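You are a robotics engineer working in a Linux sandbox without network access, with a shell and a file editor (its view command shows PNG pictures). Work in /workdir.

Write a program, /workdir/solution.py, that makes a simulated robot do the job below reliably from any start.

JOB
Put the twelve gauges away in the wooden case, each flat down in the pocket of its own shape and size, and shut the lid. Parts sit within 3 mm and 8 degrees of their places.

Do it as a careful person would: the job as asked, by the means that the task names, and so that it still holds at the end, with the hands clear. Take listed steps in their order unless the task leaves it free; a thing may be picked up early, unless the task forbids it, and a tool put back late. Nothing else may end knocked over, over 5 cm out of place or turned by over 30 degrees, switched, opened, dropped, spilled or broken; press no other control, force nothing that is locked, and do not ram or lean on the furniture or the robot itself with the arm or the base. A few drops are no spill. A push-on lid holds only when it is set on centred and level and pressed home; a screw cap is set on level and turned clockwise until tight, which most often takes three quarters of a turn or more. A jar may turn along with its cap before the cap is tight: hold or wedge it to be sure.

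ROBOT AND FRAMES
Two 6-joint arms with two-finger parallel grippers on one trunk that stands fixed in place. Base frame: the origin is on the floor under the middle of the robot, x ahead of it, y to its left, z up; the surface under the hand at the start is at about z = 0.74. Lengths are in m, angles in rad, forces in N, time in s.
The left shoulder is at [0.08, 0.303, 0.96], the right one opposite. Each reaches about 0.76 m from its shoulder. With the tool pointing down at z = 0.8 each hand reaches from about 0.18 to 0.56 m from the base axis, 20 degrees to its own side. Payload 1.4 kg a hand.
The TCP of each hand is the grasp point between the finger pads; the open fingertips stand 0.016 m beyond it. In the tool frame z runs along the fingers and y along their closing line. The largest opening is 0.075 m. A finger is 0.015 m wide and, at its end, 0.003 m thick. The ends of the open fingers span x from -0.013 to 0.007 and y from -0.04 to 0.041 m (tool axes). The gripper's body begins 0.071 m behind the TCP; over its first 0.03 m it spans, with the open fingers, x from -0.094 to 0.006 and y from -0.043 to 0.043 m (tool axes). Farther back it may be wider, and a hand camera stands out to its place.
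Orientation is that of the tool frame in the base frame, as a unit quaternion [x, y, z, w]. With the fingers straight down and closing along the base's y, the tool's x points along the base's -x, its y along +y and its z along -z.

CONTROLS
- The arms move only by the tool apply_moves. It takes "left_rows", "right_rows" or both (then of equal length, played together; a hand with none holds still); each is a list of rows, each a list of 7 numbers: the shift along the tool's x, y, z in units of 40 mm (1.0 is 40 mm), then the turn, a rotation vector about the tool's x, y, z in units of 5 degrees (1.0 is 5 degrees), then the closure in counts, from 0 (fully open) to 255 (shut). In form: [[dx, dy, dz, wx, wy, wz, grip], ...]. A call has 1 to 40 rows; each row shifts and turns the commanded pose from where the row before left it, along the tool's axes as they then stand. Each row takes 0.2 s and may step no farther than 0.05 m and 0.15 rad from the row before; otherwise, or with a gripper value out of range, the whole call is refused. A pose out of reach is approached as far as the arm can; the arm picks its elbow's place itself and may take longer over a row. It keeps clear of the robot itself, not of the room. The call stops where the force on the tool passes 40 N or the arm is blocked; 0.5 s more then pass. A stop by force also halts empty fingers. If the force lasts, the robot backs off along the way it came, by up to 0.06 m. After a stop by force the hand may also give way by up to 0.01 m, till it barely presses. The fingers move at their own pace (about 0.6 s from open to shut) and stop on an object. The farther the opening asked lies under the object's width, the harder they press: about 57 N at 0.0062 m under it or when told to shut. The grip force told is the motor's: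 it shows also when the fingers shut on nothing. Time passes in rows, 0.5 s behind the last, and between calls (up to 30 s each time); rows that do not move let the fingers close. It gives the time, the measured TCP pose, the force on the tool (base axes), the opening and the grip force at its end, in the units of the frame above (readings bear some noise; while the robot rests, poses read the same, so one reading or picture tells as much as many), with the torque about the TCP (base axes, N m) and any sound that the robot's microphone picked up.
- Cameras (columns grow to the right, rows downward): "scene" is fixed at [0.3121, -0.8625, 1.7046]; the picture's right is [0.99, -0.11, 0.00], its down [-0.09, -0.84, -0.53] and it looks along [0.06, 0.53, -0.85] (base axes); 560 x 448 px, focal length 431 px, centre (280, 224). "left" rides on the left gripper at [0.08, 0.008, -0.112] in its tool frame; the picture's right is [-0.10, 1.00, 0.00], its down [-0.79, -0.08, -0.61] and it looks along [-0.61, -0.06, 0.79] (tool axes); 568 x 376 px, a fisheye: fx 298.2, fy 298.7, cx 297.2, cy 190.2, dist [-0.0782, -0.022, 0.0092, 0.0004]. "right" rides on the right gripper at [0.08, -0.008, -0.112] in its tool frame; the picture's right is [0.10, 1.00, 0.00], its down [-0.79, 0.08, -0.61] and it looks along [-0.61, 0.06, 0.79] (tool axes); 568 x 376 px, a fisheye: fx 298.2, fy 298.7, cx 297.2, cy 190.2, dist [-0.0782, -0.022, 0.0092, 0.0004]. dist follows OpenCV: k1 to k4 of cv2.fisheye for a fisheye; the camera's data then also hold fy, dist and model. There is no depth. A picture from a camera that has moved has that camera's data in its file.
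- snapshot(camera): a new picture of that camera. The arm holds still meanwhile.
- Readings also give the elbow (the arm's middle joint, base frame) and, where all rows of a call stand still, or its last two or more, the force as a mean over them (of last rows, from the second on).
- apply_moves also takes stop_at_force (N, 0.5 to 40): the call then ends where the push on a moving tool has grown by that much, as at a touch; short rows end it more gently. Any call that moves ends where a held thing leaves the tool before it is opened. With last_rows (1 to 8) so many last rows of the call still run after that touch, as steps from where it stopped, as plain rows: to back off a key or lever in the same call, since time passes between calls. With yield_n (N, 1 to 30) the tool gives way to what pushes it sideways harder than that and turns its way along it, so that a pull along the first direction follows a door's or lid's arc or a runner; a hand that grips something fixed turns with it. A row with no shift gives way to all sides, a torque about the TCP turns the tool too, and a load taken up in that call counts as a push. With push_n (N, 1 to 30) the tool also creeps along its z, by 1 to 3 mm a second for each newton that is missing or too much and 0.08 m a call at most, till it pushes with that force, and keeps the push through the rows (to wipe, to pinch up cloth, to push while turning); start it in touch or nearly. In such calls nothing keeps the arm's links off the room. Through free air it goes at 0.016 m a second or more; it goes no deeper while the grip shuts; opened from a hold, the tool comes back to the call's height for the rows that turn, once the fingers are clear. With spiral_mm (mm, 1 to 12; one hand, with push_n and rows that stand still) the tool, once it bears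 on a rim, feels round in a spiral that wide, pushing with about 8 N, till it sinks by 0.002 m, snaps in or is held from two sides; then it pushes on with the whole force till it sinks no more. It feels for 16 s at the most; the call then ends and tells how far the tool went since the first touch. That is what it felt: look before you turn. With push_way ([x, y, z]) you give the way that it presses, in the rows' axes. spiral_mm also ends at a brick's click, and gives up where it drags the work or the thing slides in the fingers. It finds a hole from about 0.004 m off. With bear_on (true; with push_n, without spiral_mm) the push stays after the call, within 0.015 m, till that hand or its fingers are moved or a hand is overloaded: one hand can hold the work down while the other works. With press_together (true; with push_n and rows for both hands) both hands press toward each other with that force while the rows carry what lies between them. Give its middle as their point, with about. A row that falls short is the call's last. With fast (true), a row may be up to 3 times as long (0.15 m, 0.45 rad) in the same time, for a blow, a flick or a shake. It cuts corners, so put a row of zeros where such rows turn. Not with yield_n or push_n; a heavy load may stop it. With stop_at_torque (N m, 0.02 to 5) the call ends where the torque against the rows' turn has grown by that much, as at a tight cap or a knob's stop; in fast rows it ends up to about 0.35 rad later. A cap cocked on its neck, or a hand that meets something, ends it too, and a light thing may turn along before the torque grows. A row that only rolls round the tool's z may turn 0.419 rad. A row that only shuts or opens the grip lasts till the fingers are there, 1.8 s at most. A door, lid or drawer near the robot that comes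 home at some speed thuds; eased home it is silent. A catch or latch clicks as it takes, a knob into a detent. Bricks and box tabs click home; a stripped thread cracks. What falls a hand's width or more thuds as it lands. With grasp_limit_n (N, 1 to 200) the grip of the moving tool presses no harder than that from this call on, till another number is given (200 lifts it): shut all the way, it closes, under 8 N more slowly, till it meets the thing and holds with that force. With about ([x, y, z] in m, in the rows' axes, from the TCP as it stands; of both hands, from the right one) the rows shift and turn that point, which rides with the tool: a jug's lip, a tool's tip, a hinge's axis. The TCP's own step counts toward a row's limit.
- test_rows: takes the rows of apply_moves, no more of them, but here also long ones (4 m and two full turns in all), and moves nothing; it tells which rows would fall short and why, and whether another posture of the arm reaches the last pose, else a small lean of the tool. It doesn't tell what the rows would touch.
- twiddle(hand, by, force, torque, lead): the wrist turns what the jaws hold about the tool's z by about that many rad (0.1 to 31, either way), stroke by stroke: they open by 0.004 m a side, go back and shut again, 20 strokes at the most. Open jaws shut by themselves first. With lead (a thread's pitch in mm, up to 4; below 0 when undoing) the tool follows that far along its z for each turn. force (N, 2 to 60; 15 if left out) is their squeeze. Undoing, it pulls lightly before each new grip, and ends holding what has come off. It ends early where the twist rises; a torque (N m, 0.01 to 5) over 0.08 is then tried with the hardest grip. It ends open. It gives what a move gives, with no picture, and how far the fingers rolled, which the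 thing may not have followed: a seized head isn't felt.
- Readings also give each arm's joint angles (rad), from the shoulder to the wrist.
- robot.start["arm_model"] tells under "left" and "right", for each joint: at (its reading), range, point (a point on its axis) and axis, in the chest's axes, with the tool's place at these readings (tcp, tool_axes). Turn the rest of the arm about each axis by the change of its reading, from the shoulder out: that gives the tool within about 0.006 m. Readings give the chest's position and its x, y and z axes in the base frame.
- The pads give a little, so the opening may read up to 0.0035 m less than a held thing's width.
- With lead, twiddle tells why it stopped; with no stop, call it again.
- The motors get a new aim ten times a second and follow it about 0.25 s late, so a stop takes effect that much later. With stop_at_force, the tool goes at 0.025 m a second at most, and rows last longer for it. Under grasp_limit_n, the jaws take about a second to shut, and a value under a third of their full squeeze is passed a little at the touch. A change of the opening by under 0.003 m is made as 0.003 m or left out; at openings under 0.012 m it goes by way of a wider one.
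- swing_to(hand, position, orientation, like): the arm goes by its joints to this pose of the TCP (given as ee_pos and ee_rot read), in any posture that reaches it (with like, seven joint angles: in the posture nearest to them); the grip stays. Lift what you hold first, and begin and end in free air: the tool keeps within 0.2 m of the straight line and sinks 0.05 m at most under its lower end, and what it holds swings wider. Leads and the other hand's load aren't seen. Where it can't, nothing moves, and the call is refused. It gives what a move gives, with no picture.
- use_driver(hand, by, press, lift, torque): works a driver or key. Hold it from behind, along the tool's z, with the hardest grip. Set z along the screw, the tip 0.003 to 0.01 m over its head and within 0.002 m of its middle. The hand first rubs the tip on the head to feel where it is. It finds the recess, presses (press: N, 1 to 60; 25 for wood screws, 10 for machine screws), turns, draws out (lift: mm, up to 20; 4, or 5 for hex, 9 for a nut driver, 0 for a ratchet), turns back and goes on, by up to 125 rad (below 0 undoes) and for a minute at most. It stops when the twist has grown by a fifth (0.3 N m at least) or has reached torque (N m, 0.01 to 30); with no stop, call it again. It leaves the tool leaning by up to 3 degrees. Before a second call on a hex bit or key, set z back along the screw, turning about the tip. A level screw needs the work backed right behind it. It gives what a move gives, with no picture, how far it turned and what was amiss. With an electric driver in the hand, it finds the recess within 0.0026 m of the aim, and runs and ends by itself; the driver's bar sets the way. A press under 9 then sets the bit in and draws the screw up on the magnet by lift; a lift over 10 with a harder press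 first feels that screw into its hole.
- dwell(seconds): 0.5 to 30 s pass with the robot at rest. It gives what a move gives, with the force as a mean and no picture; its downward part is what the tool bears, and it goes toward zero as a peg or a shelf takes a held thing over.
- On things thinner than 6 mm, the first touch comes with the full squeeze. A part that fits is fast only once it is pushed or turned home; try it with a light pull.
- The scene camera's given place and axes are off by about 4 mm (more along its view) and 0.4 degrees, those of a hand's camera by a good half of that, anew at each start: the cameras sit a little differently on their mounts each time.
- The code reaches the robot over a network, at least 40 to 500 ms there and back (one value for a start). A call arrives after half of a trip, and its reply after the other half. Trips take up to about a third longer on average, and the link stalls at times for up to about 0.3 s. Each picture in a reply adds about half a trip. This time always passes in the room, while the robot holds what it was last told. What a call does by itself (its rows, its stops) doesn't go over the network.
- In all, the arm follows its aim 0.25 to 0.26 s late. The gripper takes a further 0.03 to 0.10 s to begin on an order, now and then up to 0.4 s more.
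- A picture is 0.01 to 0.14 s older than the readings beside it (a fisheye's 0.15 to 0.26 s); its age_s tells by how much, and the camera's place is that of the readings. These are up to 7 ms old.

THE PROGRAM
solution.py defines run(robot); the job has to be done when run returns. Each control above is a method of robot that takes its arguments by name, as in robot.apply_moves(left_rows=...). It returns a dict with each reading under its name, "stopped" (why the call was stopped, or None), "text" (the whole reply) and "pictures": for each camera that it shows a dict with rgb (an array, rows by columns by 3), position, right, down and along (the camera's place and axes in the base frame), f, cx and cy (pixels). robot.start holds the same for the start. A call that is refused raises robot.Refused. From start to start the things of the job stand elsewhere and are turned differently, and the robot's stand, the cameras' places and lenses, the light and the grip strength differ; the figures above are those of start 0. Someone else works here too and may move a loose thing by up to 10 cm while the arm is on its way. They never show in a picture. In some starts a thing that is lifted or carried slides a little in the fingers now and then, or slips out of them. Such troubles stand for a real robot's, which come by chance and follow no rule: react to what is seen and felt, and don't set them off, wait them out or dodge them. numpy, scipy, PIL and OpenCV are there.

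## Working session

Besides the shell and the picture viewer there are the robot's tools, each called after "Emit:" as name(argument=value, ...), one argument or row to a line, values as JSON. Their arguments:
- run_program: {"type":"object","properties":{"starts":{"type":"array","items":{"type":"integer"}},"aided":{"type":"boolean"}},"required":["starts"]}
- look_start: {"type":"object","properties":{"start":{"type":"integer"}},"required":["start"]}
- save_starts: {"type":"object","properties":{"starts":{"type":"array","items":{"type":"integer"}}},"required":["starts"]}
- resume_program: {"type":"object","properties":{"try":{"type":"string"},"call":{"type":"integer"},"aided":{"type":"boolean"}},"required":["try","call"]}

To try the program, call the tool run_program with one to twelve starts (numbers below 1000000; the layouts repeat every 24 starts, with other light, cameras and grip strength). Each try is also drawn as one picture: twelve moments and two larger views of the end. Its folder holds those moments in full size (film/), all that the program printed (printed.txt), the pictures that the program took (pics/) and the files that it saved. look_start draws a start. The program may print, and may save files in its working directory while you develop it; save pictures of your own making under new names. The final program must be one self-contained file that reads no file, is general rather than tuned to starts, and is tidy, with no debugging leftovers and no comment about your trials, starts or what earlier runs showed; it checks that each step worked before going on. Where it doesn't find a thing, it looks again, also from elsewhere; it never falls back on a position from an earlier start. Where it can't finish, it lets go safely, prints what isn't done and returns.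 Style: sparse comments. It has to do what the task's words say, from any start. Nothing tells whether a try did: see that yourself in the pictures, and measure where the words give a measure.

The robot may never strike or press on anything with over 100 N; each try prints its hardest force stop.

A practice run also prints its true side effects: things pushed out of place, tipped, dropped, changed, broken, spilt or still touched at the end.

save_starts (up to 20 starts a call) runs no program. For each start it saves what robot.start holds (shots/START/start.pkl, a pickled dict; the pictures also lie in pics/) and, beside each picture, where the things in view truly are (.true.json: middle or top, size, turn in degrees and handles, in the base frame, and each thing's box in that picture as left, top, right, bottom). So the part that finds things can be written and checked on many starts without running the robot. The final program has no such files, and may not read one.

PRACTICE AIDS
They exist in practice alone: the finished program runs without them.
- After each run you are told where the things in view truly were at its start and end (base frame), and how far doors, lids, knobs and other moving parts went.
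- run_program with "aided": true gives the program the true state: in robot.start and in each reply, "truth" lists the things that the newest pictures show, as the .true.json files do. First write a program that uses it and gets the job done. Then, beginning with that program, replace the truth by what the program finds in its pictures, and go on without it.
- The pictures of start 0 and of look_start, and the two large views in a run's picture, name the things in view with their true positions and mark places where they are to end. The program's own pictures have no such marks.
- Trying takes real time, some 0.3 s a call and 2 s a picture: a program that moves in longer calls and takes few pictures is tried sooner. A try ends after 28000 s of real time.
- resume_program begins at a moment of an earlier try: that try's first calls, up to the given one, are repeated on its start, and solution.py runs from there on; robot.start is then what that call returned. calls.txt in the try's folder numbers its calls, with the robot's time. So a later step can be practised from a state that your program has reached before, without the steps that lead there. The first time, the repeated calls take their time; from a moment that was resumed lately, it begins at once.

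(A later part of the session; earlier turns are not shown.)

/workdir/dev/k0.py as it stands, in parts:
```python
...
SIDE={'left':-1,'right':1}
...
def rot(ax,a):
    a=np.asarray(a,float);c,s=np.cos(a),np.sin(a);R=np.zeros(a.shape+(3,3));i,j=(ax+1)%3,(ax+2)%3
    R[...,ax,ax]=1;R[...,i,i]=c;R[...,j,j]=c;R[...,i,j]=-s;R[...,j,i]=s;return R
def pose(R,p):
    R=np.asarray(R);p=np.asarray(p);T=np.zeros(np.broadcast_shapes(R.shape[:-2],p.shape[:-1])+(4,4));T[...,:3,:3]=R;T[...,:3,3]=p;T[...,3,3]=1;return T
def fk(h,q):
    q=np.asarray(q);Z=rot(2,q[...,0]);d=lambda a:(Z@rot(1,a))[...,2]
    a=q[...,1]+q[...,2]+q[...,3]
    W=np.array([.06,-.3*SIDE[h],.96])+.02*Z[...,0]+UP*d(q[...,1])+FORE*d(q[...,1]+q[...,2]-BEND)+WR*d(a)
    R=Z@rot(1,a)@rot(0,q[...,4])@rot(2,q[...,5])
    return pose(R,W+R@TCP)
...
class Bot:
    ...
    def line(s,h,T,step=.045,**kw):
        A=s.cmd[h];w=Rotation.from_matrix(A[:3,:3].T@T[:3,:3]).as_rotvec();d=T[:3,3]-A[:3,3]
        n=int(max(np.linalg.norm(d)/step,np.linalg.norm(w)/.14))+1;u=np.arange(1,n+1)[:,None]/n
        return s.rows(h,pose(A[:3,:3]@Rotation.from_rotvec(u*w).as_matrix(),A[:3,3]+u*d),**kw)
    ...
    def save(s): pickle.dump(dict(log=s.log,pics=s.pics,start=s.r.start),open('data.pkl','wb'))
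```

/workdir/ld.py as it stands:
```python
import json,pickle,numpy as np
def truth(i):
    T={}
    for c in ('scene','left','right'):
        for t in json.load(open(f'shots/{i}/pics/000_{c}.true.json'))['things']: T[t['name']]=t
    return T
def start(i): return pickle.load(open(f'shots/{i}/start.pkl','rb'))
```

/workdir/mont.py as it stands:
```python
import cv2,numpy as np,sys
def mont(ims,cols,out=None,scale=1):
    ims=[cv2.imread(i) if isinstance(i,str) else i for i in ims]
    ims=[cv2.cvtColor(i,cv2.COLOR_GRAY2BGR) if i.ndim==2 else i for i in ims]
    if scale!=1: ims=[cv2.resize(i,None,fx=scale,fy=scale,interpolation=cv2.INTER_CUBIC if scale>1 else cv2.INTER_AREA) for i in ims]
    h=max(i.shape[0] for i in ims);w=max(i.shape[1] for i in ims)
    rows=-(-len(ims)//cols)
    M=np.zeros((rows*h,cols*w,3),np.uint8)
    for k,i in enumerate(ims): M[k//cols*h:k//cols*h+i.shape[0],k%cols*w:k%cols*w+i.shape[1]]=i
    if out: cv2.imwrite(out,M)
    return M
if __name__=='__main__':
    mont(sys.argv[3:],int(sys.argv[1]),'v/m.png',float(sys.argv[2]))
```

Emit:
run_program(
  starts=[7,1,13,20,23,22],
  aided=true,
)

```text
start 7: the program crashed; ended at 82 s after 75 calls; force stops 0; side effects: none; picture: runs/005_start7/film.png
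truly, at the start (base frame, m): gauge case middle [0.464, -0.075, 0.756], turned -100.0 degrees; long gauge block middle [0.325, 0.137, 0.752], turned -180.0 degrees; medium gauge block middle [0.518, -0.353, 0.752], turned -168.0 degrees; short gauge block middle [0.442, 0.383, 0.752], turned -101.0 degrees; vee block middle [0.262, -0.022, 0.754], turned 54.0 degrees; large ring gauge middle [0.402, -0.334, 0.752], turned 39.0 degrees; medium ring gauge middle [0.375, 0.253, 0.752], turned 41.0 degrees; small ring gauge middle [0.288, -0.414, 0.752], turned -58.0 degrees; hexagon gauge middle [0.297, 0.218, 0.752], turned 113.0 degrees; angle gauge middle [0.26, -0.232, 0.752], turned 20.0 degrees; large master sphere middle [0.369, 0.377, 0.761], turned 93.0 degrees; medium master sphere middle [0.224, 0.255, 0.757], turned -33.0 degrees; small master sphere middle [0.311, 0.333, 0.754], turned -107.0 degrees; sphere rest middle [0.48, 0.216, 0.746], turned -90.0 degrees
truly, at the end (base frame, m): gauge case middle [0.464, -0.075, 0.756], turned -100.0 degrees; long gauge block middle [0.325, 0.137, 0.752], turned -180.0 degrees; medium gauge block middle [0.518, -0.353, 0.752], turned -168.0 degrees; short gauge block middle [0.442, 0.383, 0.752], turned -101.0 degrees; vee block middle [0.262, -0.022, 0.754], turned 54.0 degrees; large ring gauge middle [0.402, -0.334, 0.752], turned 39.0 degrees; medium ring gauge middle [0.375, 0.253, 0.752], turned 41.0 degrees; small ring gauge middle [0.288, -0.414, 0.752], turned -58.0 degrees; hexagon gauge middle [0.297, 0.218, 0.752], turned 113.0 degrees; angle gauge middle [0.26, -0.232, 0.752], turned 20.0 degrees; large master sphere middle [0.369, 0.377, 0.761], turned 93.0 degrees; medium master sphere middle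 [0.224, 0.255, 0.757], turned -33.0 degrees; small master sphere middle [0.311, 0.333, 0.754], turned -107.0 degrees; sphere rest middle [0.48, 0.216, 0.746], turned -90.0 degrees; gauge case lid middle [0.632, -0.106, 0.863], turned to 112.0 degrees (shut 0.0, open 112.0)
truly, parts that move: gauge case lid turns from 0 (shut) to 112 (open) degrees: 112 at the start, 112 to 112 on the way, 112 at the end
wall start 1798076224.6226995
wall 140.7851366996765
Traceback (most recent call last):
  File "solution.py", line 23, in run
    b.rows(h,[b.cmd[h]]*3); b.swing(h,b.cmd[h])
                            ~~~~~~~^^^^^^^^^^^^
  File "/workdir/dev/k0.py", line 41, in swing
    return s.rec(h,s.r.swing_to(hand=h,position=T[:3,3].tolist(),orientation=Rotation.from_matrix(T[:3,:3]).as_quat().tolist(),like=raw(h,ik(h,T))),'swing')
                   ~~~~~~~~~~~~^^^^^^^^^^^^^^^^^^^^^^^^^^^^^^^^^^^^^^^^^^^^^^^^^^^^^^^^^^^^^^^^^^^^^^^^^^^^^^^^^^^^^^^^^^^^^^^^^^^^^^^^^^^^^^^^^^^^
Refused: it found no way there; nothing moved

start 1: the program ran to its end; ended at 152 s after 149 calls; force stops 0; side effects: none; picture: runs/005_start1/film.png
truly, at the start (base frame, m): gauge case middle [0.462, 0.073, 0.756], turned -90.0 degrees; long gauge block middle [0.311, 0.181, 0.752], turned 41.0 degrees; medium gauge block middle [0.563, -0.139, 0.752], turned -25.0 degrees; short gauge block middle [0.509, 0.52, 0.752], turned 86.0 degrees; vee block middle [0.389, -0.206, 0.754], turned -105.0 degrees; large ring gauge middle [0.455, -0.334, 0.752], turned -34.0 degrees; medium ring gauge middle [0.372, 0.332, 0.752], turned -133.0 degrees; small ring gauge middle [0.364, -0.376, 0.752], turned -15.0 degrees; hexagon gauge middle [0.507, 0.286, 0.752], turned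 -163.0 degrees; angle gauge middle [0.33, -0.161, 0.752], turned -67.0 degrees; large master sphere middle [0.345, 0.479, 0.761], turned -143.0 degrees; medium master sphere middle [0.657, 0.231, 0.766], turned -83.0 degrees; small master sphere middle [0.487, 0.37, 0.754], turned 88.0 degrees; sphere rest middle [0.642, 0.291, 0.746], turned -76.0 degrees
truly, at the end (base frame, m): gauge case middle [0.462, 0.073, 0.756], turned -90.0 degrees; long gauge block middle [0.311, 0.181, 0.752], turned 41.0 degrees; medium gauge block middle [0.563, -0.139, 0.752], turned -25.0 degrees; short gauge block middle [0.509, 0.52, 0.752], turned 86.0 degrees; vee block middle [0.389, -0.206, 0.754], turned -105.0 degrees; large ring gauge middle [0.455, -0.334, 0.752], turned -34.0 degrees; medium ring gauge middle [0.372, 0.332, 0.752], turned -133.0 degrees; small ring gauge middle [0.364, -0.376, 0.752], turned -15.0 degrees; hexagon gauge middle [0.507, 0.286, 0.752], turned -163.0 degrees; angle gauge middle [0.33, -0.161, 0.752], turned -67.0 degrees; large master sphere middle [0.345, 0.479, 0.761], turned -143.0 degrees; medium master sphere middle [0.657, 0.231, 0.766], turned -83.0 degrees; small master sphere middle [0.487, 0.37, 0.754], turned 88.0 degrees; sphere rest middle [0.642, 0.291, 0.746], turned -76.0 degrees
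truly, parts that move: gauge case lid turns from 0 (shut) to 112 (open) degrees: 112 at the start, 112 to 112 on the way, 112 at the end
wall start 1798076189.0239727
wall 257.65428137779236

start 13: the program ran to its end; ended at 165 s after 149 calls; force stops 0; side effects: none; picture: runs/005_start13/film.png
truly, at the start (base frame, m): gauge case middle [0.427, 0.014, 0.756], turned -88.0 degrees; long gauge block middle [0.321, 0.366, 0.752], turned 24.0 degrees; medium gauge block middle [0.602, -0.141, 0.752], turned 162.0 degrees; short gauge block middle [0.362, 0.25, 0.752], turned -127.0 degrees; vee block middle [0.481, -0.291, 0.754], turned 176.0 degrees; large ring gauge middle [0.689, -0.173, 0.752], turned -140.0 degrees; medium ring gauge middle [0.643, 0.277, 0.752], turned 83.0 degrees; small ring gauge middle [0.373, -0.403, 0.752], turned 164.0 degrees; hexagon gauge middle [0.466, 0.334, 0.752], turned -161.0 degrees; angle gauge middle [0.55, -0.337, 0.752], turned -27.0 degrees; large master sphere middle [0.458, 0.262, 0.761], turned 179.0 degrees; medium master sphere middle [0.289, 0.289, 0.757], turned -84.0 degrees; small master sphere middle [0.334, 0.441, 0.754], turned 138.0 degrees; sphere rest middle [0.53, 0.316, 0.746], turned -90.0 degrees; gauge case lid middle [0.598, 0.018, 0.863], turned to 112.0 degrees (shut 0.0, open 112.0)
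truly, at the end (base frame, m): gauge case middle [0.427, 0.014, 0.756], turned -88.0 degrees; long gauge block middle [0.321, 0.366, 0.752], turned 24.0 degrees; medium gauge block middle [0.602, -0.141, 0.752], turned 162.0 degrees; short gauge block middle [0.362, 0.25, 0.752], turned -127.0 degrees; vee block middle [0.481, -0.291, 0.754], turned 176.0 degrees; large ring gauge middle [0.689, -0.173, 0.752], turned -140.0 degrees; medium ring gauge middle [0.643, 0.277, 0.752], turned 83.0 degrees; small ring gauge middle [0.373, -0.403, 0.752], turned 164.0 degrees; hexagon gauge middle [0.466, 0.334, 0.752], turned -161.0 degrees; angle gauge middle [0.55, -0.337, 0.752], turned -27.0 degrees; large master sphere middle [0.458, 0.262, 0.761], turned 179.0 degrees; medium master sphere middle [0.289, 0.289, 0.757], turned -84.0 degrees; small master sphere middle [0.334, 0.441, 0.754], turned 138.0 degrees; sphere rest middle [0.53, 0.316, 0.746], turned -90.0 degrees
truly, parts that move: gauge case lid turns from 0 (shut) to 112 (open) degrees: 112 at the start, 112 to 112 on the way, 112 at the end
wall start 1798076186.305695
wall 278.4355993270874

start 20: the program crashed; ended at 210 s after 148 calls; force stops 0; side effects: none; picture: runs/005_start20/film.png
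truly, at the start (base frame, m): gauge case middle [0.429, -0.08, 0.756], turned -100.0 degrees; long gauge block middle [0.618, 0.189, 0.752], turned -42.0 degrees; medium gauge block middle [0.453, -0.436, 0.752], turned -176.0 degrees; short gauge block middle [0.294, 0.167, 0.752], turned -109.0 degrees; vee block middle [0.39, -0.318, 0.754], turned -57.0 degrees; large ring gauge middle [0.431, -0.57, 0.752], turned -24.0 degrees; medium ring gauge middle [0.286, 0.247, 0.752], turned 111.0 degrees; small ring gauge middle [0.632, -0.24, 0.752], turned -65.0 degrees; hexagon gauge middle [0.359, 0.22, 0.752], turned 167.0 degrees; angle gauge middle [0.257, -0.098, 0.752], turned 83.0 degrees; large master sphere middle [0.521, 0.222, 0.773], turned -93.0 degrees; medium master sphere middle [0.618, 0.34, 0.757], turned -151.0 degrees; small master sphere middle [0.464, 0.356, 0.754], turned 6.0 degrees; sphere rest middle [0.541, 0.219, 0.746], turned -89.0 degrees; gauge case lid middle [0.598, -0.11, 0.863], turned to 112.0 degrees (shut 0.0, open 112.0)
truly, at the end (base frame, m): gauge case middle [0.429, -0.08, 0.756], turned -100.0 degrees; long gauge block middle [0.618, 0.189, 0.752], turned -42.0 degrees; medium gauge block middle [0.453, -0.436, 0.752], turned -176.0 degrees; short gauge block middle [0.294, 0.167, 0.752], turned -109.0 degrees; vee block middle [0.39, -0.318, 0.754], turned -57.0 degrees; large ring gauge middle [0.431, -0.57, 0.752], turned -24.0 degrees; medium ring gauge middle [0.286, 0.247, 0.752], turned 111.0 degrees; small ring gauge middle [0.632, -0.24, 0.752], turned -65.0 degrees; hexagon gauge middle [0.359, 0.22, 0.752], turned 167.0 degrees; angle gauge middle [0.257, -0.098, 0.752], turned 83.0 degrees; large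 master sphere middle [0.521, 0.222, 0.773], turned -93.0 degrees; medium master sphere middle [0.618, 0.34, 0.757], turned -151.0 degrees; small master sphere middle [0.464, 0.356, 0.754], turned 6.0 degrees; sphere rest middle [0.541, 0.219, 0.746], turned -89.0 degrees; gauge case lid middle [0.598, -0.11, 0.863], turned to 112.0 degrees (shut 0.0, open 112.0); display unit middle [0.417, 0.762, 0.762], turned -94.0 degrees
truly, parts that move: gauge case lid turns from 0 (shut) to 112 (open) degrees: 112 at the start, 112 to 112 on the way, 112 at the end
wall start 1798076231.1602516
wall 292.181334733963
Traceback (most recent call last):
  File "solution.py", line 23, in run
    b.rows(h,[b.cmd[h]]*3); b.swing(h,b.cmd[h])
                            ~~~~~~~^^^^^^^^^^^^
  File "/workdir/dev/k0.py", line 41, in swing
    return s.rec(h,s.r.swing_to(hand=h,position=T[:3,3].tolist(),orientation=Rotation.from_matrix(T[:3,:3]).as_quat().tolist(),like=raw(h,ik(h,T))),'swing')
                   ~~~~~~~~~~~~^^^^^^^^^^^^^^^^^^^^^^^^^^^^^^^^^^^^^^^^^^^^^^^^^^^^^^^^^^^^^^^^^^^^^^^^^^^^^^^^^^^^^^^^^^^^^^^^^^^^^^^^^^^^^^^^^^^^
Refused: it found no way there; nothing moved

start 23: the program ran to its end; ended at 155 s after 149 calls; force stops 0; side effects: none; picture: runs/005_start23/film.png
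truly, at the start (base frame, m): gauge case middle [0.455, -0.088, 0.756], turned -89.0 degrees; long gauge block middle [0.627, 0.39, 0.752], turned 13.0 degrees; medium gauge block middle [0.737, -0.168, 0.752], turned 10.0 degrees; short gauge block middle [0.334, 0.168, 0.752], turned 44.0 degrees; vee block middle [0.46, -0.393, 0.754], turned 77.0 degrees; large ring gauge middle [0.625, -0.41, 0.752], turned 137.0 degrees; medium ring gauge middle [0.434, 0.277, 0.752], turned 117.0 degrees; small ring gauge middle [0.407, -0.545, 0.752], turned 49.0 degrees; hexagon gauge middle [0.391, 0.406, 0.752], turned -152.0 degrees; angle gauge middle [0.356, -0.4, 0.752], turned 69.0 degrees; large master sphere middle [0.532, 0.195, 0.773], turned 154.0 degrees; medium master sphere middle [0.719, 0.113, 0.757], turned 117.0 degrees; small master sphere middle [0.553, 0.369, 0.754], turned 140.0 degrees; sphere rest middle [0.541, 0.209, 0.746], turned -106.0 degrees; gauge case lid middle [0.626, -0.085, 0.863], turned to 112.0 degrees (shut 0.0, open 112.0)
truly, at the end (base frame, m): gauge case middle [0.455, -0.088, 0.756], turned -89.0 degrees; long gauge block middle [0.627, 0.39, 0.752], turned 13.0 degrees; medium gauge block middle [0.737, -0.168, 0.752], turned 10.0 degrees; short gauge block middle [0.334, 0.168, 0.752], turned 44.0 degrees; vee block middle [0.46, -0.393, 0.754], turned 77.0 degrees; large ring gauge middle [0.625, -0.41, 0.752], turned 137.0 degrees; medium ring gauge middle [0.434, 0.277, 0.752], turned 117.0 degrees; small ring gauge middle [0.407, -0.545, 0.752], turned 49.0 degrees; hexagon gauge middle [0.391, 0.406, 0.752], turned -152.0 degrees; angle gauge middle [0.356, -0.4, 0.752], turned 69.0 degrees; large master sphere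 middle [0.532, 0.195, 0.773], turned 154.0 degrees; medium master sphere middle [0.719, 0.113, 0.757], turned 117.0 degrees; small master sphere middle [0.553, 0.369, 0.754], turned 140.0 degrees; sphere rest middle [0.541, 0.209, 0.746], turned -106.0 degrees; display unit middle [0.467, 0.762, 0.762], turned -94.0 degrees
truly, parts that move: gauge case lid turns from 0 (shut) to 112 (open) degrees: 112 at the start, 112 to 112 on the way, 112 at the end
wall start 1798076190.7607472
wall 259.6747992038727

start 22: the program ran to its end; ended at 181 s after 149 calls; force stops 0; side effects: none; picture: runs/005_start22/film.png
truly, at the start (base frame, m): gauge case middle [0.419, -0.117, 0.756], turned -90.0 degrees; long gauge block middle [0.246, 0.057, 0.752], turned -23.0 degrees; medium gauge block middle [0.619, -0.219, 0.752], turned 92.0 degrees; short gauge block middle [0.652, -0.019, 0.752], turned 93.0 degrees; vee block middle [0.31, -0.454, 0.754], turned 73.0 degrees; large ring gauge middle [0.251, -0.339, 0.752], turned 137.0 degrees; medium ring gauge middle [0.229, 0.209, 0.752], turned -107.0 degrees; small ring gauge middle [0.27, -0.526, 0.752], turned -34.0 degrees; hexagon gauge middle [0.338, 0.345, 0.752], turned -96.0 degrees; angle gauge middle [0.252, -0.244, 0.752], turned -132.0 degrees; large master sphere middle [0.316, 0.254, 0.761], turned 150.0 degrees; medium master sphere middle [0.353, 0.168, 0.757], turned -112.0 degrees; small master sphere middle [0.401, 0.237, 0.754], turned -114.0 degrees; sphere rest middle [0.48, 0.216, 0.746], turned -90.0 degrees; gauge case lid middle [0.59, -0.117, 0.863], turned to 112.0 degrees (shut 0.0, open 112.0)
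truly, at the end (base frame, m): gauge case middle [0.419, -0.117, 0.756], turned -90.0 degrees; long gauge block middle [0.246, 0.057, 0.752], turned -23.0 degrees; medium gauge block middle [0.619, -0.219, 0.752], turned 92.0 degrees; short gauge block middle [0.652, -0.019, 0.752], turned 93.0 degrees; vee block middle [0.31, -0.454, 0.754], turned 73.0 degrees; large ring gauge middle [0.251, -0.339, 0.752], turned 137.0 degrees; medium ring gauge middle [0.229, 0.209, 0.752], turned -107.0 degrees; small ring gauge middle [0.27, -0.526, 0.752], turned -34.0 degrees; hexagon gauge middle [0.338, 0.345, 0.752], turned -96.0 degrees; angle gauge middle [0.252, -0.244, 0.752], turned -132.0 degrees; large master sphere middle [0.316, 0.254, 0.761], turned 150.0 degrees; medium master sphere middle [0.353, 0.168, 0.757], turned -112.0 degrees; small master sphere middle [0.401, 0.237, 0.754], turned -114.0 degrees; sphere rest middle [0.48, 0.216, 0.746], turned -90.0 degrees
truly, parts that move: gauge case lid turns from 0 (shut) to 112 (open) degrees: 112 at the start, 112 to 112 on the way, 112 at the end
wall start 1798076189.7998214
wall 279.51272463798523
```

```bash
cd /workdir; cat > dev/c0.py <<'E'
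import numpy as np, cv2, pickle
from k0 import *
def campose(p): return pose(Rotation.from_matrix(np.array([p['right'],p['down'],p['along']]).T).as_matrix(),p['position'])
def proj(p,T,X):
    Y=(X-T[:3,3])@T[:3,:3]
    if 'dist' in p:
        r=np.hypot(Y[...,0],Y[...,1])+1e-12;t=np.arctan2(r,Y[...,2]);k=p['dist'];t2=t*t
        s=t*(1+t2*(k[0]+t2*(k[1]+t2*(k[2]+t2*k[3]))))/r
        return np.stack([p['f']*s*Y[...,0]+p['cx'],p['fy']*s*Y[...,1]+p['cy']],-1)-.5
    return p['f']*Y[...,:2]/Y[...,2:]+[p['cx']-.5,p['cy']-.5]
def casepose(tr):
    c=[t for t in tr if t['name']=='gauge case'][0];return pose(rot(2,np.radians(c['yaw'])),[*c['centre'][:2],.772])
def grid(res=.0005,X=.19,Y=.13,z=0):
    x,y=np.meshgrid(np.arange(-X,X+1e-9,res),np.arange(Y,-Y-1e-9,-res));return np.stack([x,y,x*0+z],-1)
def rect(p,T,G,im=None,interp=cv2.INTER_CUBIC):
    uv=proj(p,T,G).astype(np.float32);return cv2.remap(p['rgb'] if im is None else im,uv[...,0],uv[...,1],interp)
def se3(v): return pose(Rotation.from_rotvec(v[3:]).as_matrix(),v[:3])
inv=np.linalg.inv
E
cat > t2.py <<'E'
import sys;sys.path.insert(0,'dev')
from c0 import *;from mont import mont
d=pickle.load(open('runs/005_start23/data.pkl','rb'));C=casepose(d['start']['truth'])
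ims=[rect(p['pic'],inv(C)@campose(p['pic']),grid(.001,.21,.15))[...,::-1] for p in d['pics'][::3]][:16]
mont(ims,4,'v/m.png')
for p in d['pics'][1:8]+d['pics'][30:36]:
    if p['cam']!='scene':
        h=p['cam'];M=inv(fk(h,p['q'][h]))@campose(p['pic']);print(h,M[:3,3].round(4),Rotation.from_matrix(M[:3,:3]).as_euler('ZYZ',degrees=True).round(2),(p['q'][h]-p['cmd'][h]).round(3))
E
python3 t2.py
```

```text
left [ 0.0785  0.0078 -0.1128] [-174.57   37.83  -89.89] [-0.    -0.016  0.012  0.014 -0.009  0.012]
left [ 0.0798  0.0079 -0.1125] [-174.49   37.65  -89.91] [ 0.007  0.024 -0.009 -0.003  0.015 -0.007]
left [ 0.0788  0.0078 -0.1129] [-174.45   37.8   -90.04] [ 0.011  0.019 -0.012  0.013  0.016  0.015]
left [ 0.0794  0.0077 -0.1131] [-174.52   37.77  -89.89] [-0.002 -0.018  0.017 -0.01  -0.012 -0.01 ]
left [ 0.0794  0.0083 -0.1129] [-174.61   37.69  -89.9 ] [-0.005 -0.016  0.002 -0.001  0.012 -0.005]
left [ 0.0798  0.0082 -0.1127] [-174.5    37.62  -89.89] [-0.002  0.017 -0.009  0.011  0.014  0.015]
right [ 0.0794 -0.0075 -0.1124] [174.33  37.82 -89.98] [ 0.006  0.027 -0.007  0.004 -0.013 -0.012]
right [ 0.0794 -0.0068 -0.1123] [174.29  37.84 -89.93] [-0.003  0.02  -0.009  0.014  0.011  0.011]
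right [ 0.0802 -0.0074 -0.112 ] [174.39  37.69 -89.98] [-0.004 -0.016  0.011 -0.006  0.009 -0.013]
right [ 0.0787 -0.0072 -0.1118] [174.37  37.79 -90.02] [-0.007  0.019 -0.015 -0.014 -0.01   0.008]
right [ 0.0788 -0.0075 -0.112 ] [174.37  37.74 -89.9 ] [-0.006 -0.018 -0.009  0.013 -0.011  0.012]
```

View /workdir/v/m.png

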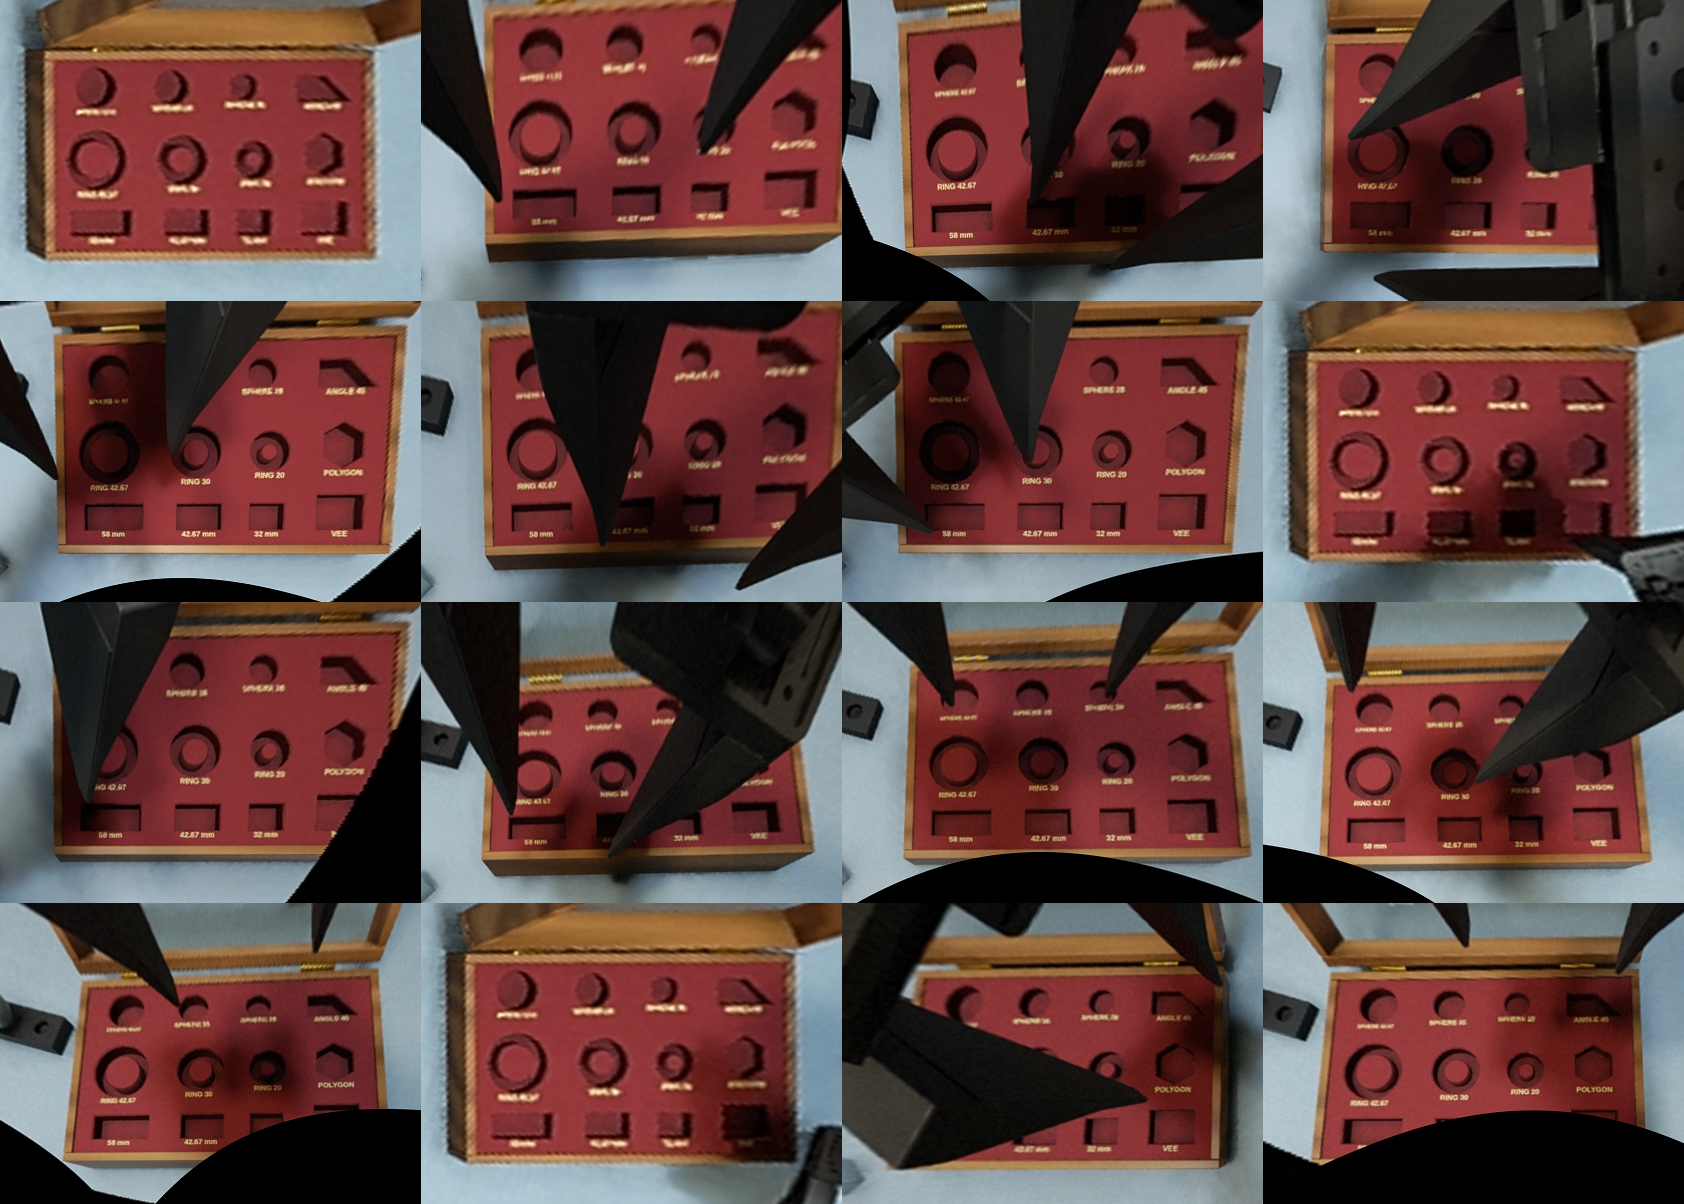

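```bash
cd /workdir; cat > t3.py <<'E'
import sys;sys.path.insert(0,'dev')
from c0 import *;from mont import mont
ims=[];masks={}
for h in SIDE:
    mx=[]
    for s in (1,13,23,22):
        d=pickle.load(open(f'runs/005_start{s}/data.pkl','rb'))
        A=np.array([p['pic']['rgb'] for p in d['pics'] if p['cam']==h]).astype(np.float32)
        mx.append(A.mean(0))
        print(s,h,[d['start']['pictures'][h][k] for k in('f','fy','cx','cy')])
    ims+=[(255*(m/255)**.6).astype(np.uint8)[...,::-1] for m in mx[:3]]
    np.save(f'v/mean_{h}.npy',np.array(mx))
mont(ims,3,'v/m.png')
im=cv2.resize(ims[0][120:,100:500],None,fx=4,fy=4,interpolation=cv2.INTER_CUBIC)
for x in range(100,500,20): cv2.putText(im,str(x),((x-100)*4+2,12),0,.4,(0,255,255));cv2.line(im,((x-100)*4+2,0),((x-100)*4+2,1100),(90,90,0),1)
for y in range(120,376,20): cv2.putText(im,str(y),(0,(y-120)*4),0,.4,(0,255,255));cv2.line(im,(0,(y-120)*4+2),(1600,(y-120)*4+2),(90,90,0),1)
cv2.imwrite('v/n.png',im)
E
python3 t3.py
```

```text
1 left [298.2, 298.7, 297.2, 190.2]
13 left [298.2, 298.7, 297.2, 190.2]
23 left [298.2, 298.7, 297.2, 190.2]
22 left [298.2, 298.7, 297.2, 190.2]
1 right [298.2, 298.7, 297.2, 190.2]
13 right [298.2, 298.7, 297.2, 190.2]
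23 right [298.2, 298.7, 297.2, 190.2]
22 right [298.2, 298.7, 297.2, 190.2]
```

View /workdir/v/n.png

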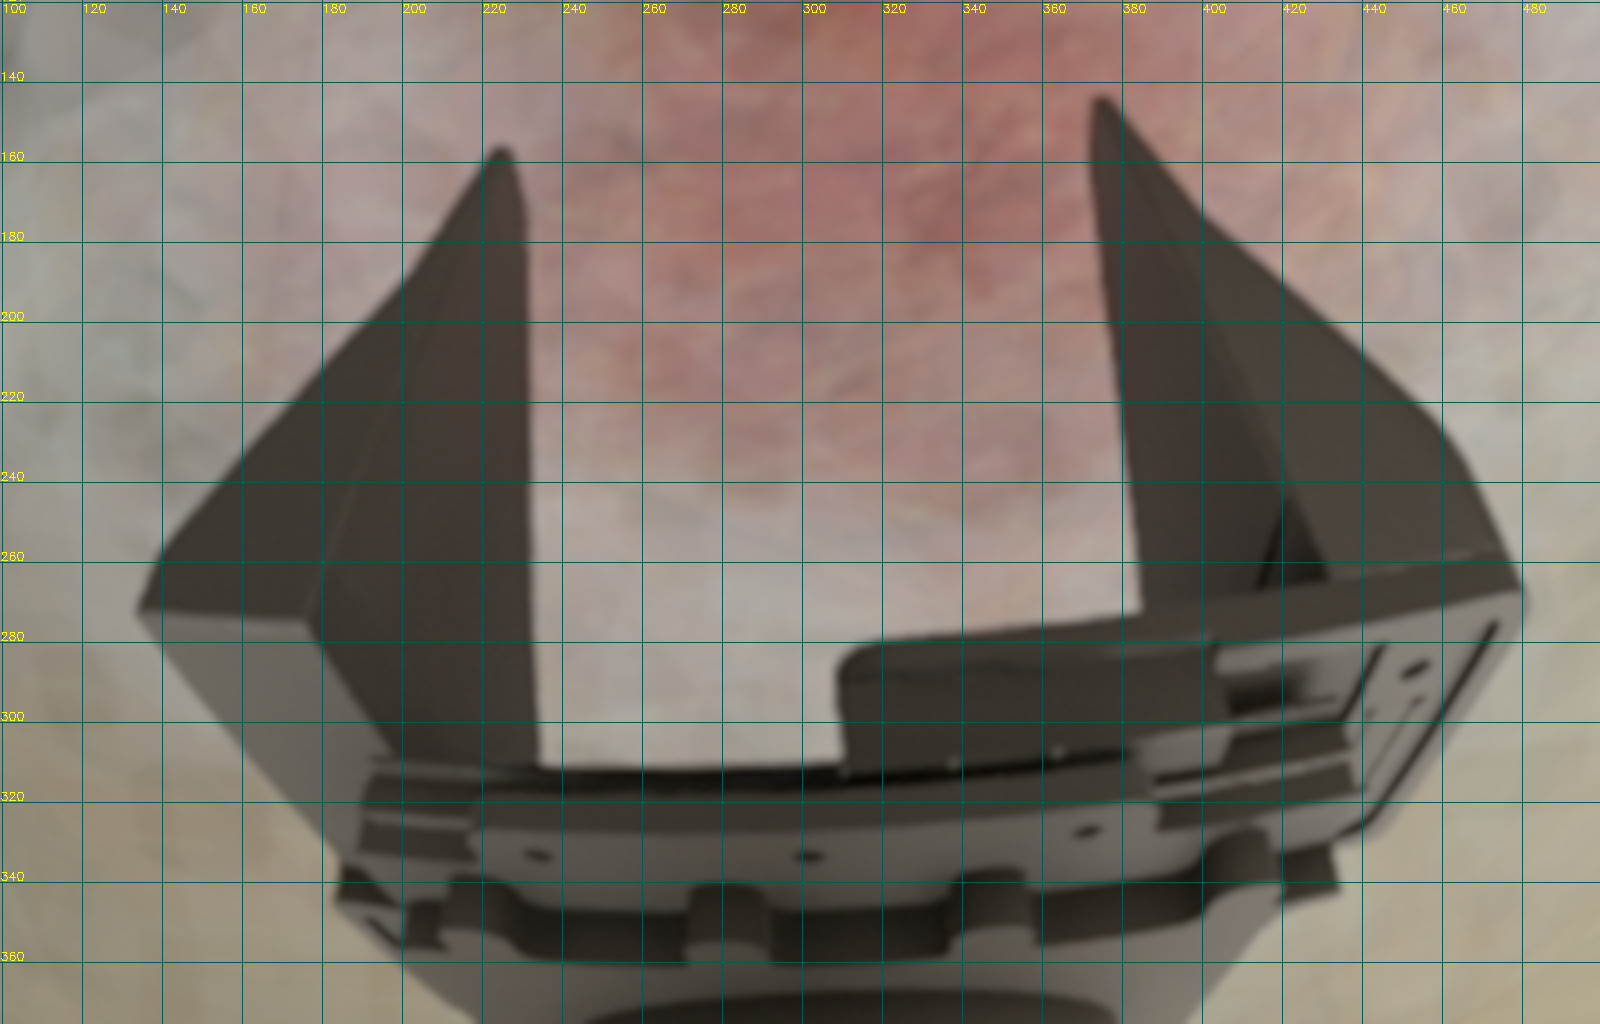

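```bash
cd /workdir; cat >> dev/c0.py <<'E'
def rays(p,uv):
    uv=np.asarray(uv,float)+.5;x=(uv[...,0]-p['cx'])/p['f'];y=(uv[...,1]-p['cy'])/p.get('fy',p['f'])
    r=np.hypot(x,y)+1e-12
    if 'dist' in p:
        k=p['dist'];t=np.linspace(0,1.4,500);t2=t*t;t=np.interp(r,t*(1+t2*(k[0]+t2*(k[1]+t2*(k[2]+t2*k[3])))),t)
    else: t=np.arctan(r)
    return np.stack([np.sin(t)*x/r,np.sin(t)*y/r,np.cos(t)],-1)
MOUNT={h:pose(Rotation.from_euler('ZYZ',[174.42*s,37.7,-90],degrees=True).as_matrix(),[.0795,-.0078*s,-.1124]) for h,s in SIDE.items()}
E
cat > t4.py <<'E'
import sys;sys.path.insert(0,'dev')
from c0 import *;from mont import mont
d=pickle.load(open(f'runs/005_start1/data.pkl','rb'));p=d['start']['pictures']['left'];M=MOUNT['left']
def hit(uv,ax,v):
    r=M[:3,:3]@rays(p,uv);return (M[:3,3]+r*(v-M[ax,3])/r[ax]).round(4)
for uv in[(227,157),(231,172),(232,240),(234,311),(176,275),(197,308),(200,205)]: print(uv,hit(uv,1,-.0375))
for uv in[(373,144),(372,160),(385,272),(432,265),(400,195),(438,301),(440,322)]: print(uv,hit(uv,1,.0375))
for uv in[(134,272),(140,256),(203,186),(222,157),(176,275),(480,267),(459,225),(400,173),(378,144),(432,265),(309,285),(310,312),(192,309),(183,345),(434,342),(218,375),(402,375)]: print(uv,hit(uv,0,.006),hit(uv,2,-.071))
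E
python3 t4.py
cat > t5.py <<'E'
import sys;sys.path.insert(0,'dev')
from c0 import *;from mont import mont
from scipy import ndimage as ni
RES=.0005;G=grid(RES,.175,.115)
def feat(rgb):
    a=rgb.astype(np.float32);r,g,b=a[...,0],a[...,1],a[...,2]
    return np.clip((g+2)/(r+6),.25,.7)
d=pickle.load(open('runs/005_start23/data.pkl','rb'))
x,y=G[...,0],G[...,1]
tm=np.where((abs(x)<.157)&(abs(y)<.097),.27,.66).astype(np.float32)
for cx,cy,w in[(-.113,-.088,.024),(-.027,-.088,.035),(.041,-.088,.024),(.114,-.088,.018),(-.115,-.042,.04),(-.03,-.036,.03),(.042,-.031,.03),(.114,-.028,.04),(-.116,.042,.04),(-.04,.047,.04),(.03,.05,.04),(.11,.05,.04)]: tm[(abs(x-cx)<w/2)&(abs(y-cy)<.003)]=.6
def align(p,T,tm,mask,sig):
    F=feat(p['rgb'])
    for s in sig:
        k=max(1,int(s/2));Gs=G[::k,::k];tms=cv2.GaussianBlur(tm,(0,0),k*.5)[::k,::k];ss=s/k
        for it in range(5):
            W=rect(p,T,Gs,mask,cv2.INTER_LINEAR);I=rect(p,T,Gs,F,cv2.INTER_LINEAR);bl=lambda a:cv2.GaussianBlur(a,(0,0),ss)
            Wb=bl(W)+1e-4;e=bl((I-tms)*W)/Wb;e-=cv2.GaussianBlur(e*W,(0,0),ss*5)/(cv2.GaussianBlur(W,(0,0),ss*5)+1e-4);gy,gx=np.gradient(bl((I+tms)*W/2)/Wb);gx/=RES*k;gy/=-RES*k
            m=(Wb>.8);X=Gs[m];v=X-T[:3,3];g=np.stack([gx[m],gy[m]],-1);g3=np.c_[g,-(g*v[:,:2]).sum(1)/v[:,2]]
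            J=np.c_[g3,np.cross(X,g3)];w=1/(1+(e[m]/.08)**2)*(v[:,2]/(v*v).sum(1))**2*.01
            H=J.T@(J*w[:,None]);dx=np.linalg.solve(H+np.diag([1e3]*3+[50]*3),J.T@(w*e[m]));T=se3(dx)@T
    return T,np.sqrt(np.average(e[m]**2,weights=(v[:,2]/(v*v).sum(1))**2))
V=[]
for s in (1,13,23,22,20,7):
    d=pickle.load(open(f'runs/005_start{s}/data.pkl','rb'));C=casepose(d['start']['truth'])
    for h in SIDE:
        P=[p for p in d['pics'] if p['cam']==h]
        if not P: continue
        mask=np.ones((376,568),np.float32);poly=np.array([(225,150),(237,170),(240,305),(303,305),(303,275),(378,266),(366,160),(373,135),(465,220),(490,268),(410,380),(215,380),(125,275),(135,250)])
        if h=='right': poly[:,0]=594-poly[:,0]; mask[268:,190:300]=0
        cv2.fillPoly(mask,[poly],0);mask[np.max([p['pic']['rgb'] for p in P],(0,3))<25]=0;mask=cv2.erode(mask,np.ones((7,7)))
        for p in P:
            T,e=align(p['pic'],inv(C)@campose(p['pic']),tm,mask,[24,16,8,4]);V.append(dict(s=s,h=h,p=p,T=T,e=e,mask=mask,C=C))
for rep in range(2):
    es=np.array([v['e'] for v in V]);print(np.percentile(es,[10,50,75,90,100]))
    A=0;B=0
    for v in V:
        if v['e']<np.percentile(es,75):
            r=G-v['T'][:3,3];w=rect(v['p']['pic'],v['T'],G,v['mask'],cv2.INTER_LINEAR)*(r[...,2]/(r*r).sum(-1))**4
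            A=A+rect(v['p']['pic'],v['T'],G)*w[...,None];B=B+w
    avg=A/B[...,None];tm=feat(avg)
    for v in V: v['T'],v['e']=align(v['p']['pic'],v['T'],tm,v['mask'],[8,4,2] if rep==0 else [2])
pickle.dump(V,open('v/V.pkl','wb'))
cv2.imwrite('v/m.png',cv2.resize(np.clip(avg*1.5,0,255)[...,::-1].astype(np.uint8),None,fx=2.4,fy=2.4,interpolation=cv2.INTER_CUBIC))
E
time python3 t5.py
```

```text
(227, 157) [ 0.002  -0.0375  0.0219]
(231, 172) [-0.008  -0.0375  0.0221]
(232, 240) [-0.0313 -0.0375 -0.0075]
(234, 311) [-0.0517 -0.0375 -0.0399]
(176, 275) [ 0.0104 -0.0375 -0.0619]
(197, 308) [-0.0095 -0.0375 -0.0627]
(200, 205) [ 0.0098 -0.0375 -0.0269]
(373, 144) [0.0099 0.0375 0.009 ]
(372, 160) [0.0004 0.0375 0.0097]
(385, 272) [-0.031   0.0375 -0.0351]
(432, 265) [ 0.0185  0.0375 -0.0698]
(400, 195) [ 0.0148  0.0375 -0.0358]
(438, 301) [ 0.0153  0.0375 -0.0795]
(440, 322) [ 0.013   0.0375 -0.0848]
(134, 272) [ 0.006  -0.0594 -0.0586] [ 0.0229 -0.044  -0.071 ]
(140, 256) [ 0.006  -0.0596 -0.0506] [ 0.0302 -0.0374 -0.071 ]
(203, 186) [ 0.006  -0.0421 -0.0087] [ 0.0501 -0.0121 -0.071 ]
(222, 157) [ 0.006  -0.038   0.0155] [ 0.0557 -0.007  -0.071 ]
(176, 275) [ 0.006  -0.0404 -0.0587] [ 0.0228 -0.0294 -0.071 ]
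(480, 267) [ 0.006   0.0612 -0.066 ] [ 0.0139  0.0554 -0.071 ]
(459, 225) [ 0.006   0.0605 -0.0455] [ 0.034   0.0404 -0.071 ]
(400, 173) [ 0.006   0.0458 -0.0107] [ 0.0496  0.0233 -0.071 ]
(378, 144) [0.006  0.0417 0.0155] [ 0.0557  0.0188 -0.071 ]
(432, 265) [ 0.006   0.0436 -0.0611] [ 0.0202  0.0367 -0.071 ]
(309, 285) [ 0.006   0.0043 -0.0631] [ 0.0178  0.0048 -0.071 ]
(310, 312) [ 0.006   0.0043 -0.0725] [ 0.0032  0.0042 -0.071 ]
(192, 309) [ 0.006  -0.0312 -0.0718] [ 0.0045 -0.032  -0.071 ]
(183, 345) [ 0.006  -0.0319 -0.0848] [-0.0309 -0.0518 -0.071 ]
(434, 342) [ 0.006   0.0374 -0.0878] [-0.0444  0.0577 -0.071 ]
(218, 375) [ 0.006  -0.02   -0.0931] [-0.0782 -0.0519 -0.071 ]
(402, 375) [ 0.006   0.027  -0.0956] [-0.1017  0.0552 -0.071 ]
[0.02316784 0.02729352 0.0300641  0.03430346 0.05935919]
[0.01606764 0.0203073  0.02301957 0.02698212 0.0553235 ]
real	5m53.874s
user	9m12.522s
sys	0m14.481s
```

View /workdir/v/m.png

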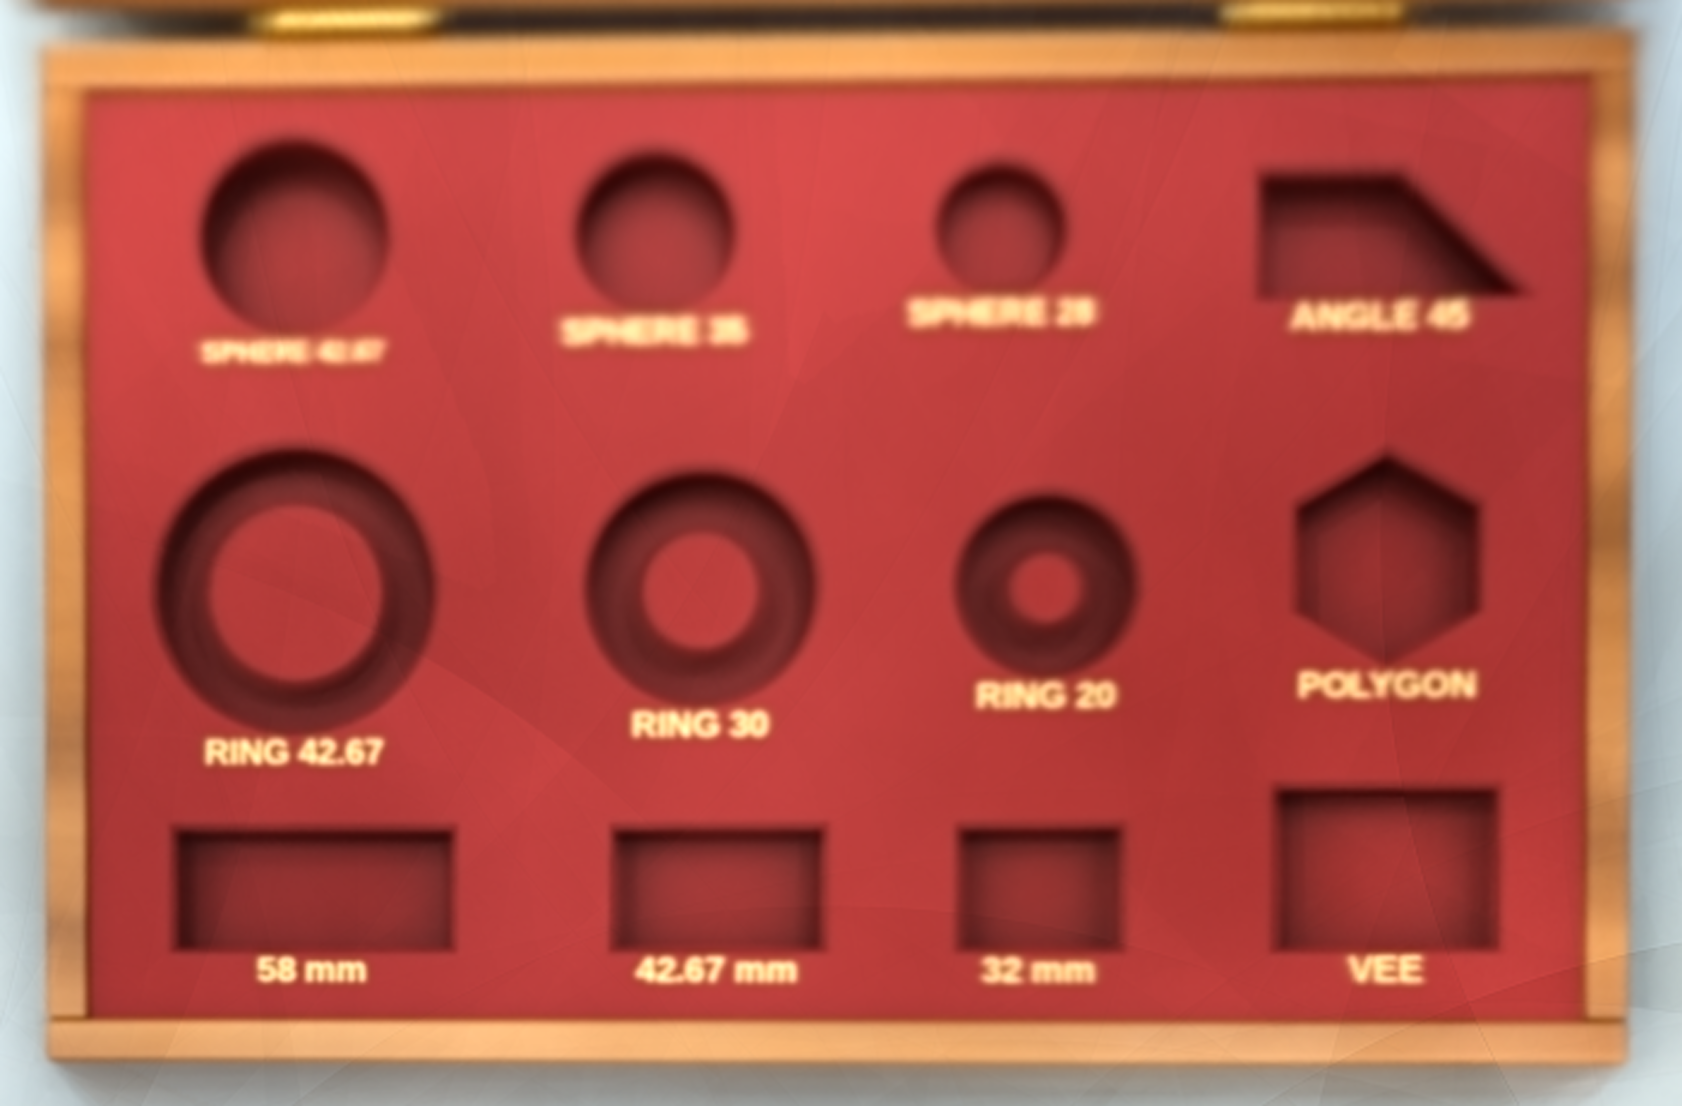

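```bash
mkdir -p /workdir/src; cd /workdir
cat > t6.py <<'E'
import sys;sys.path.insert(0,'dev')
from c0 import *;from mont import mont
V=pickle.load(open('v/V.pkl','rb'))
out=[]
for s in (1,13,23,22,20,7):
  for h in SIDE:
    W=[v for v in V if v['s']==s and v['h']==h]
    if not W: continue
    X=np.array([-.1 if h=='left' else .1,-.075,0])
    def cost(v):
        uv=proj(v['p']['pic'],v['T'],X); return np.linalg.norm(v['T'][:3,3]-X)+(not(80<uv[0]<490 and 55<uv[1]<150))
    v=min(W,key=cost);u,w=proj(v['p']['pic'],v['T'],X).astype(int)
    out.append(cv2.resize(v['p']['pic']['rgb'][max(0,w-50):w+50,u-70:u+70,::-1],None,fx=4,fy=4,interpolation=cv2.INTER_NEAREST))
mont(out[:9],3,'v/m.png')
E
python3 t6.py
```

```text
(no output)
```

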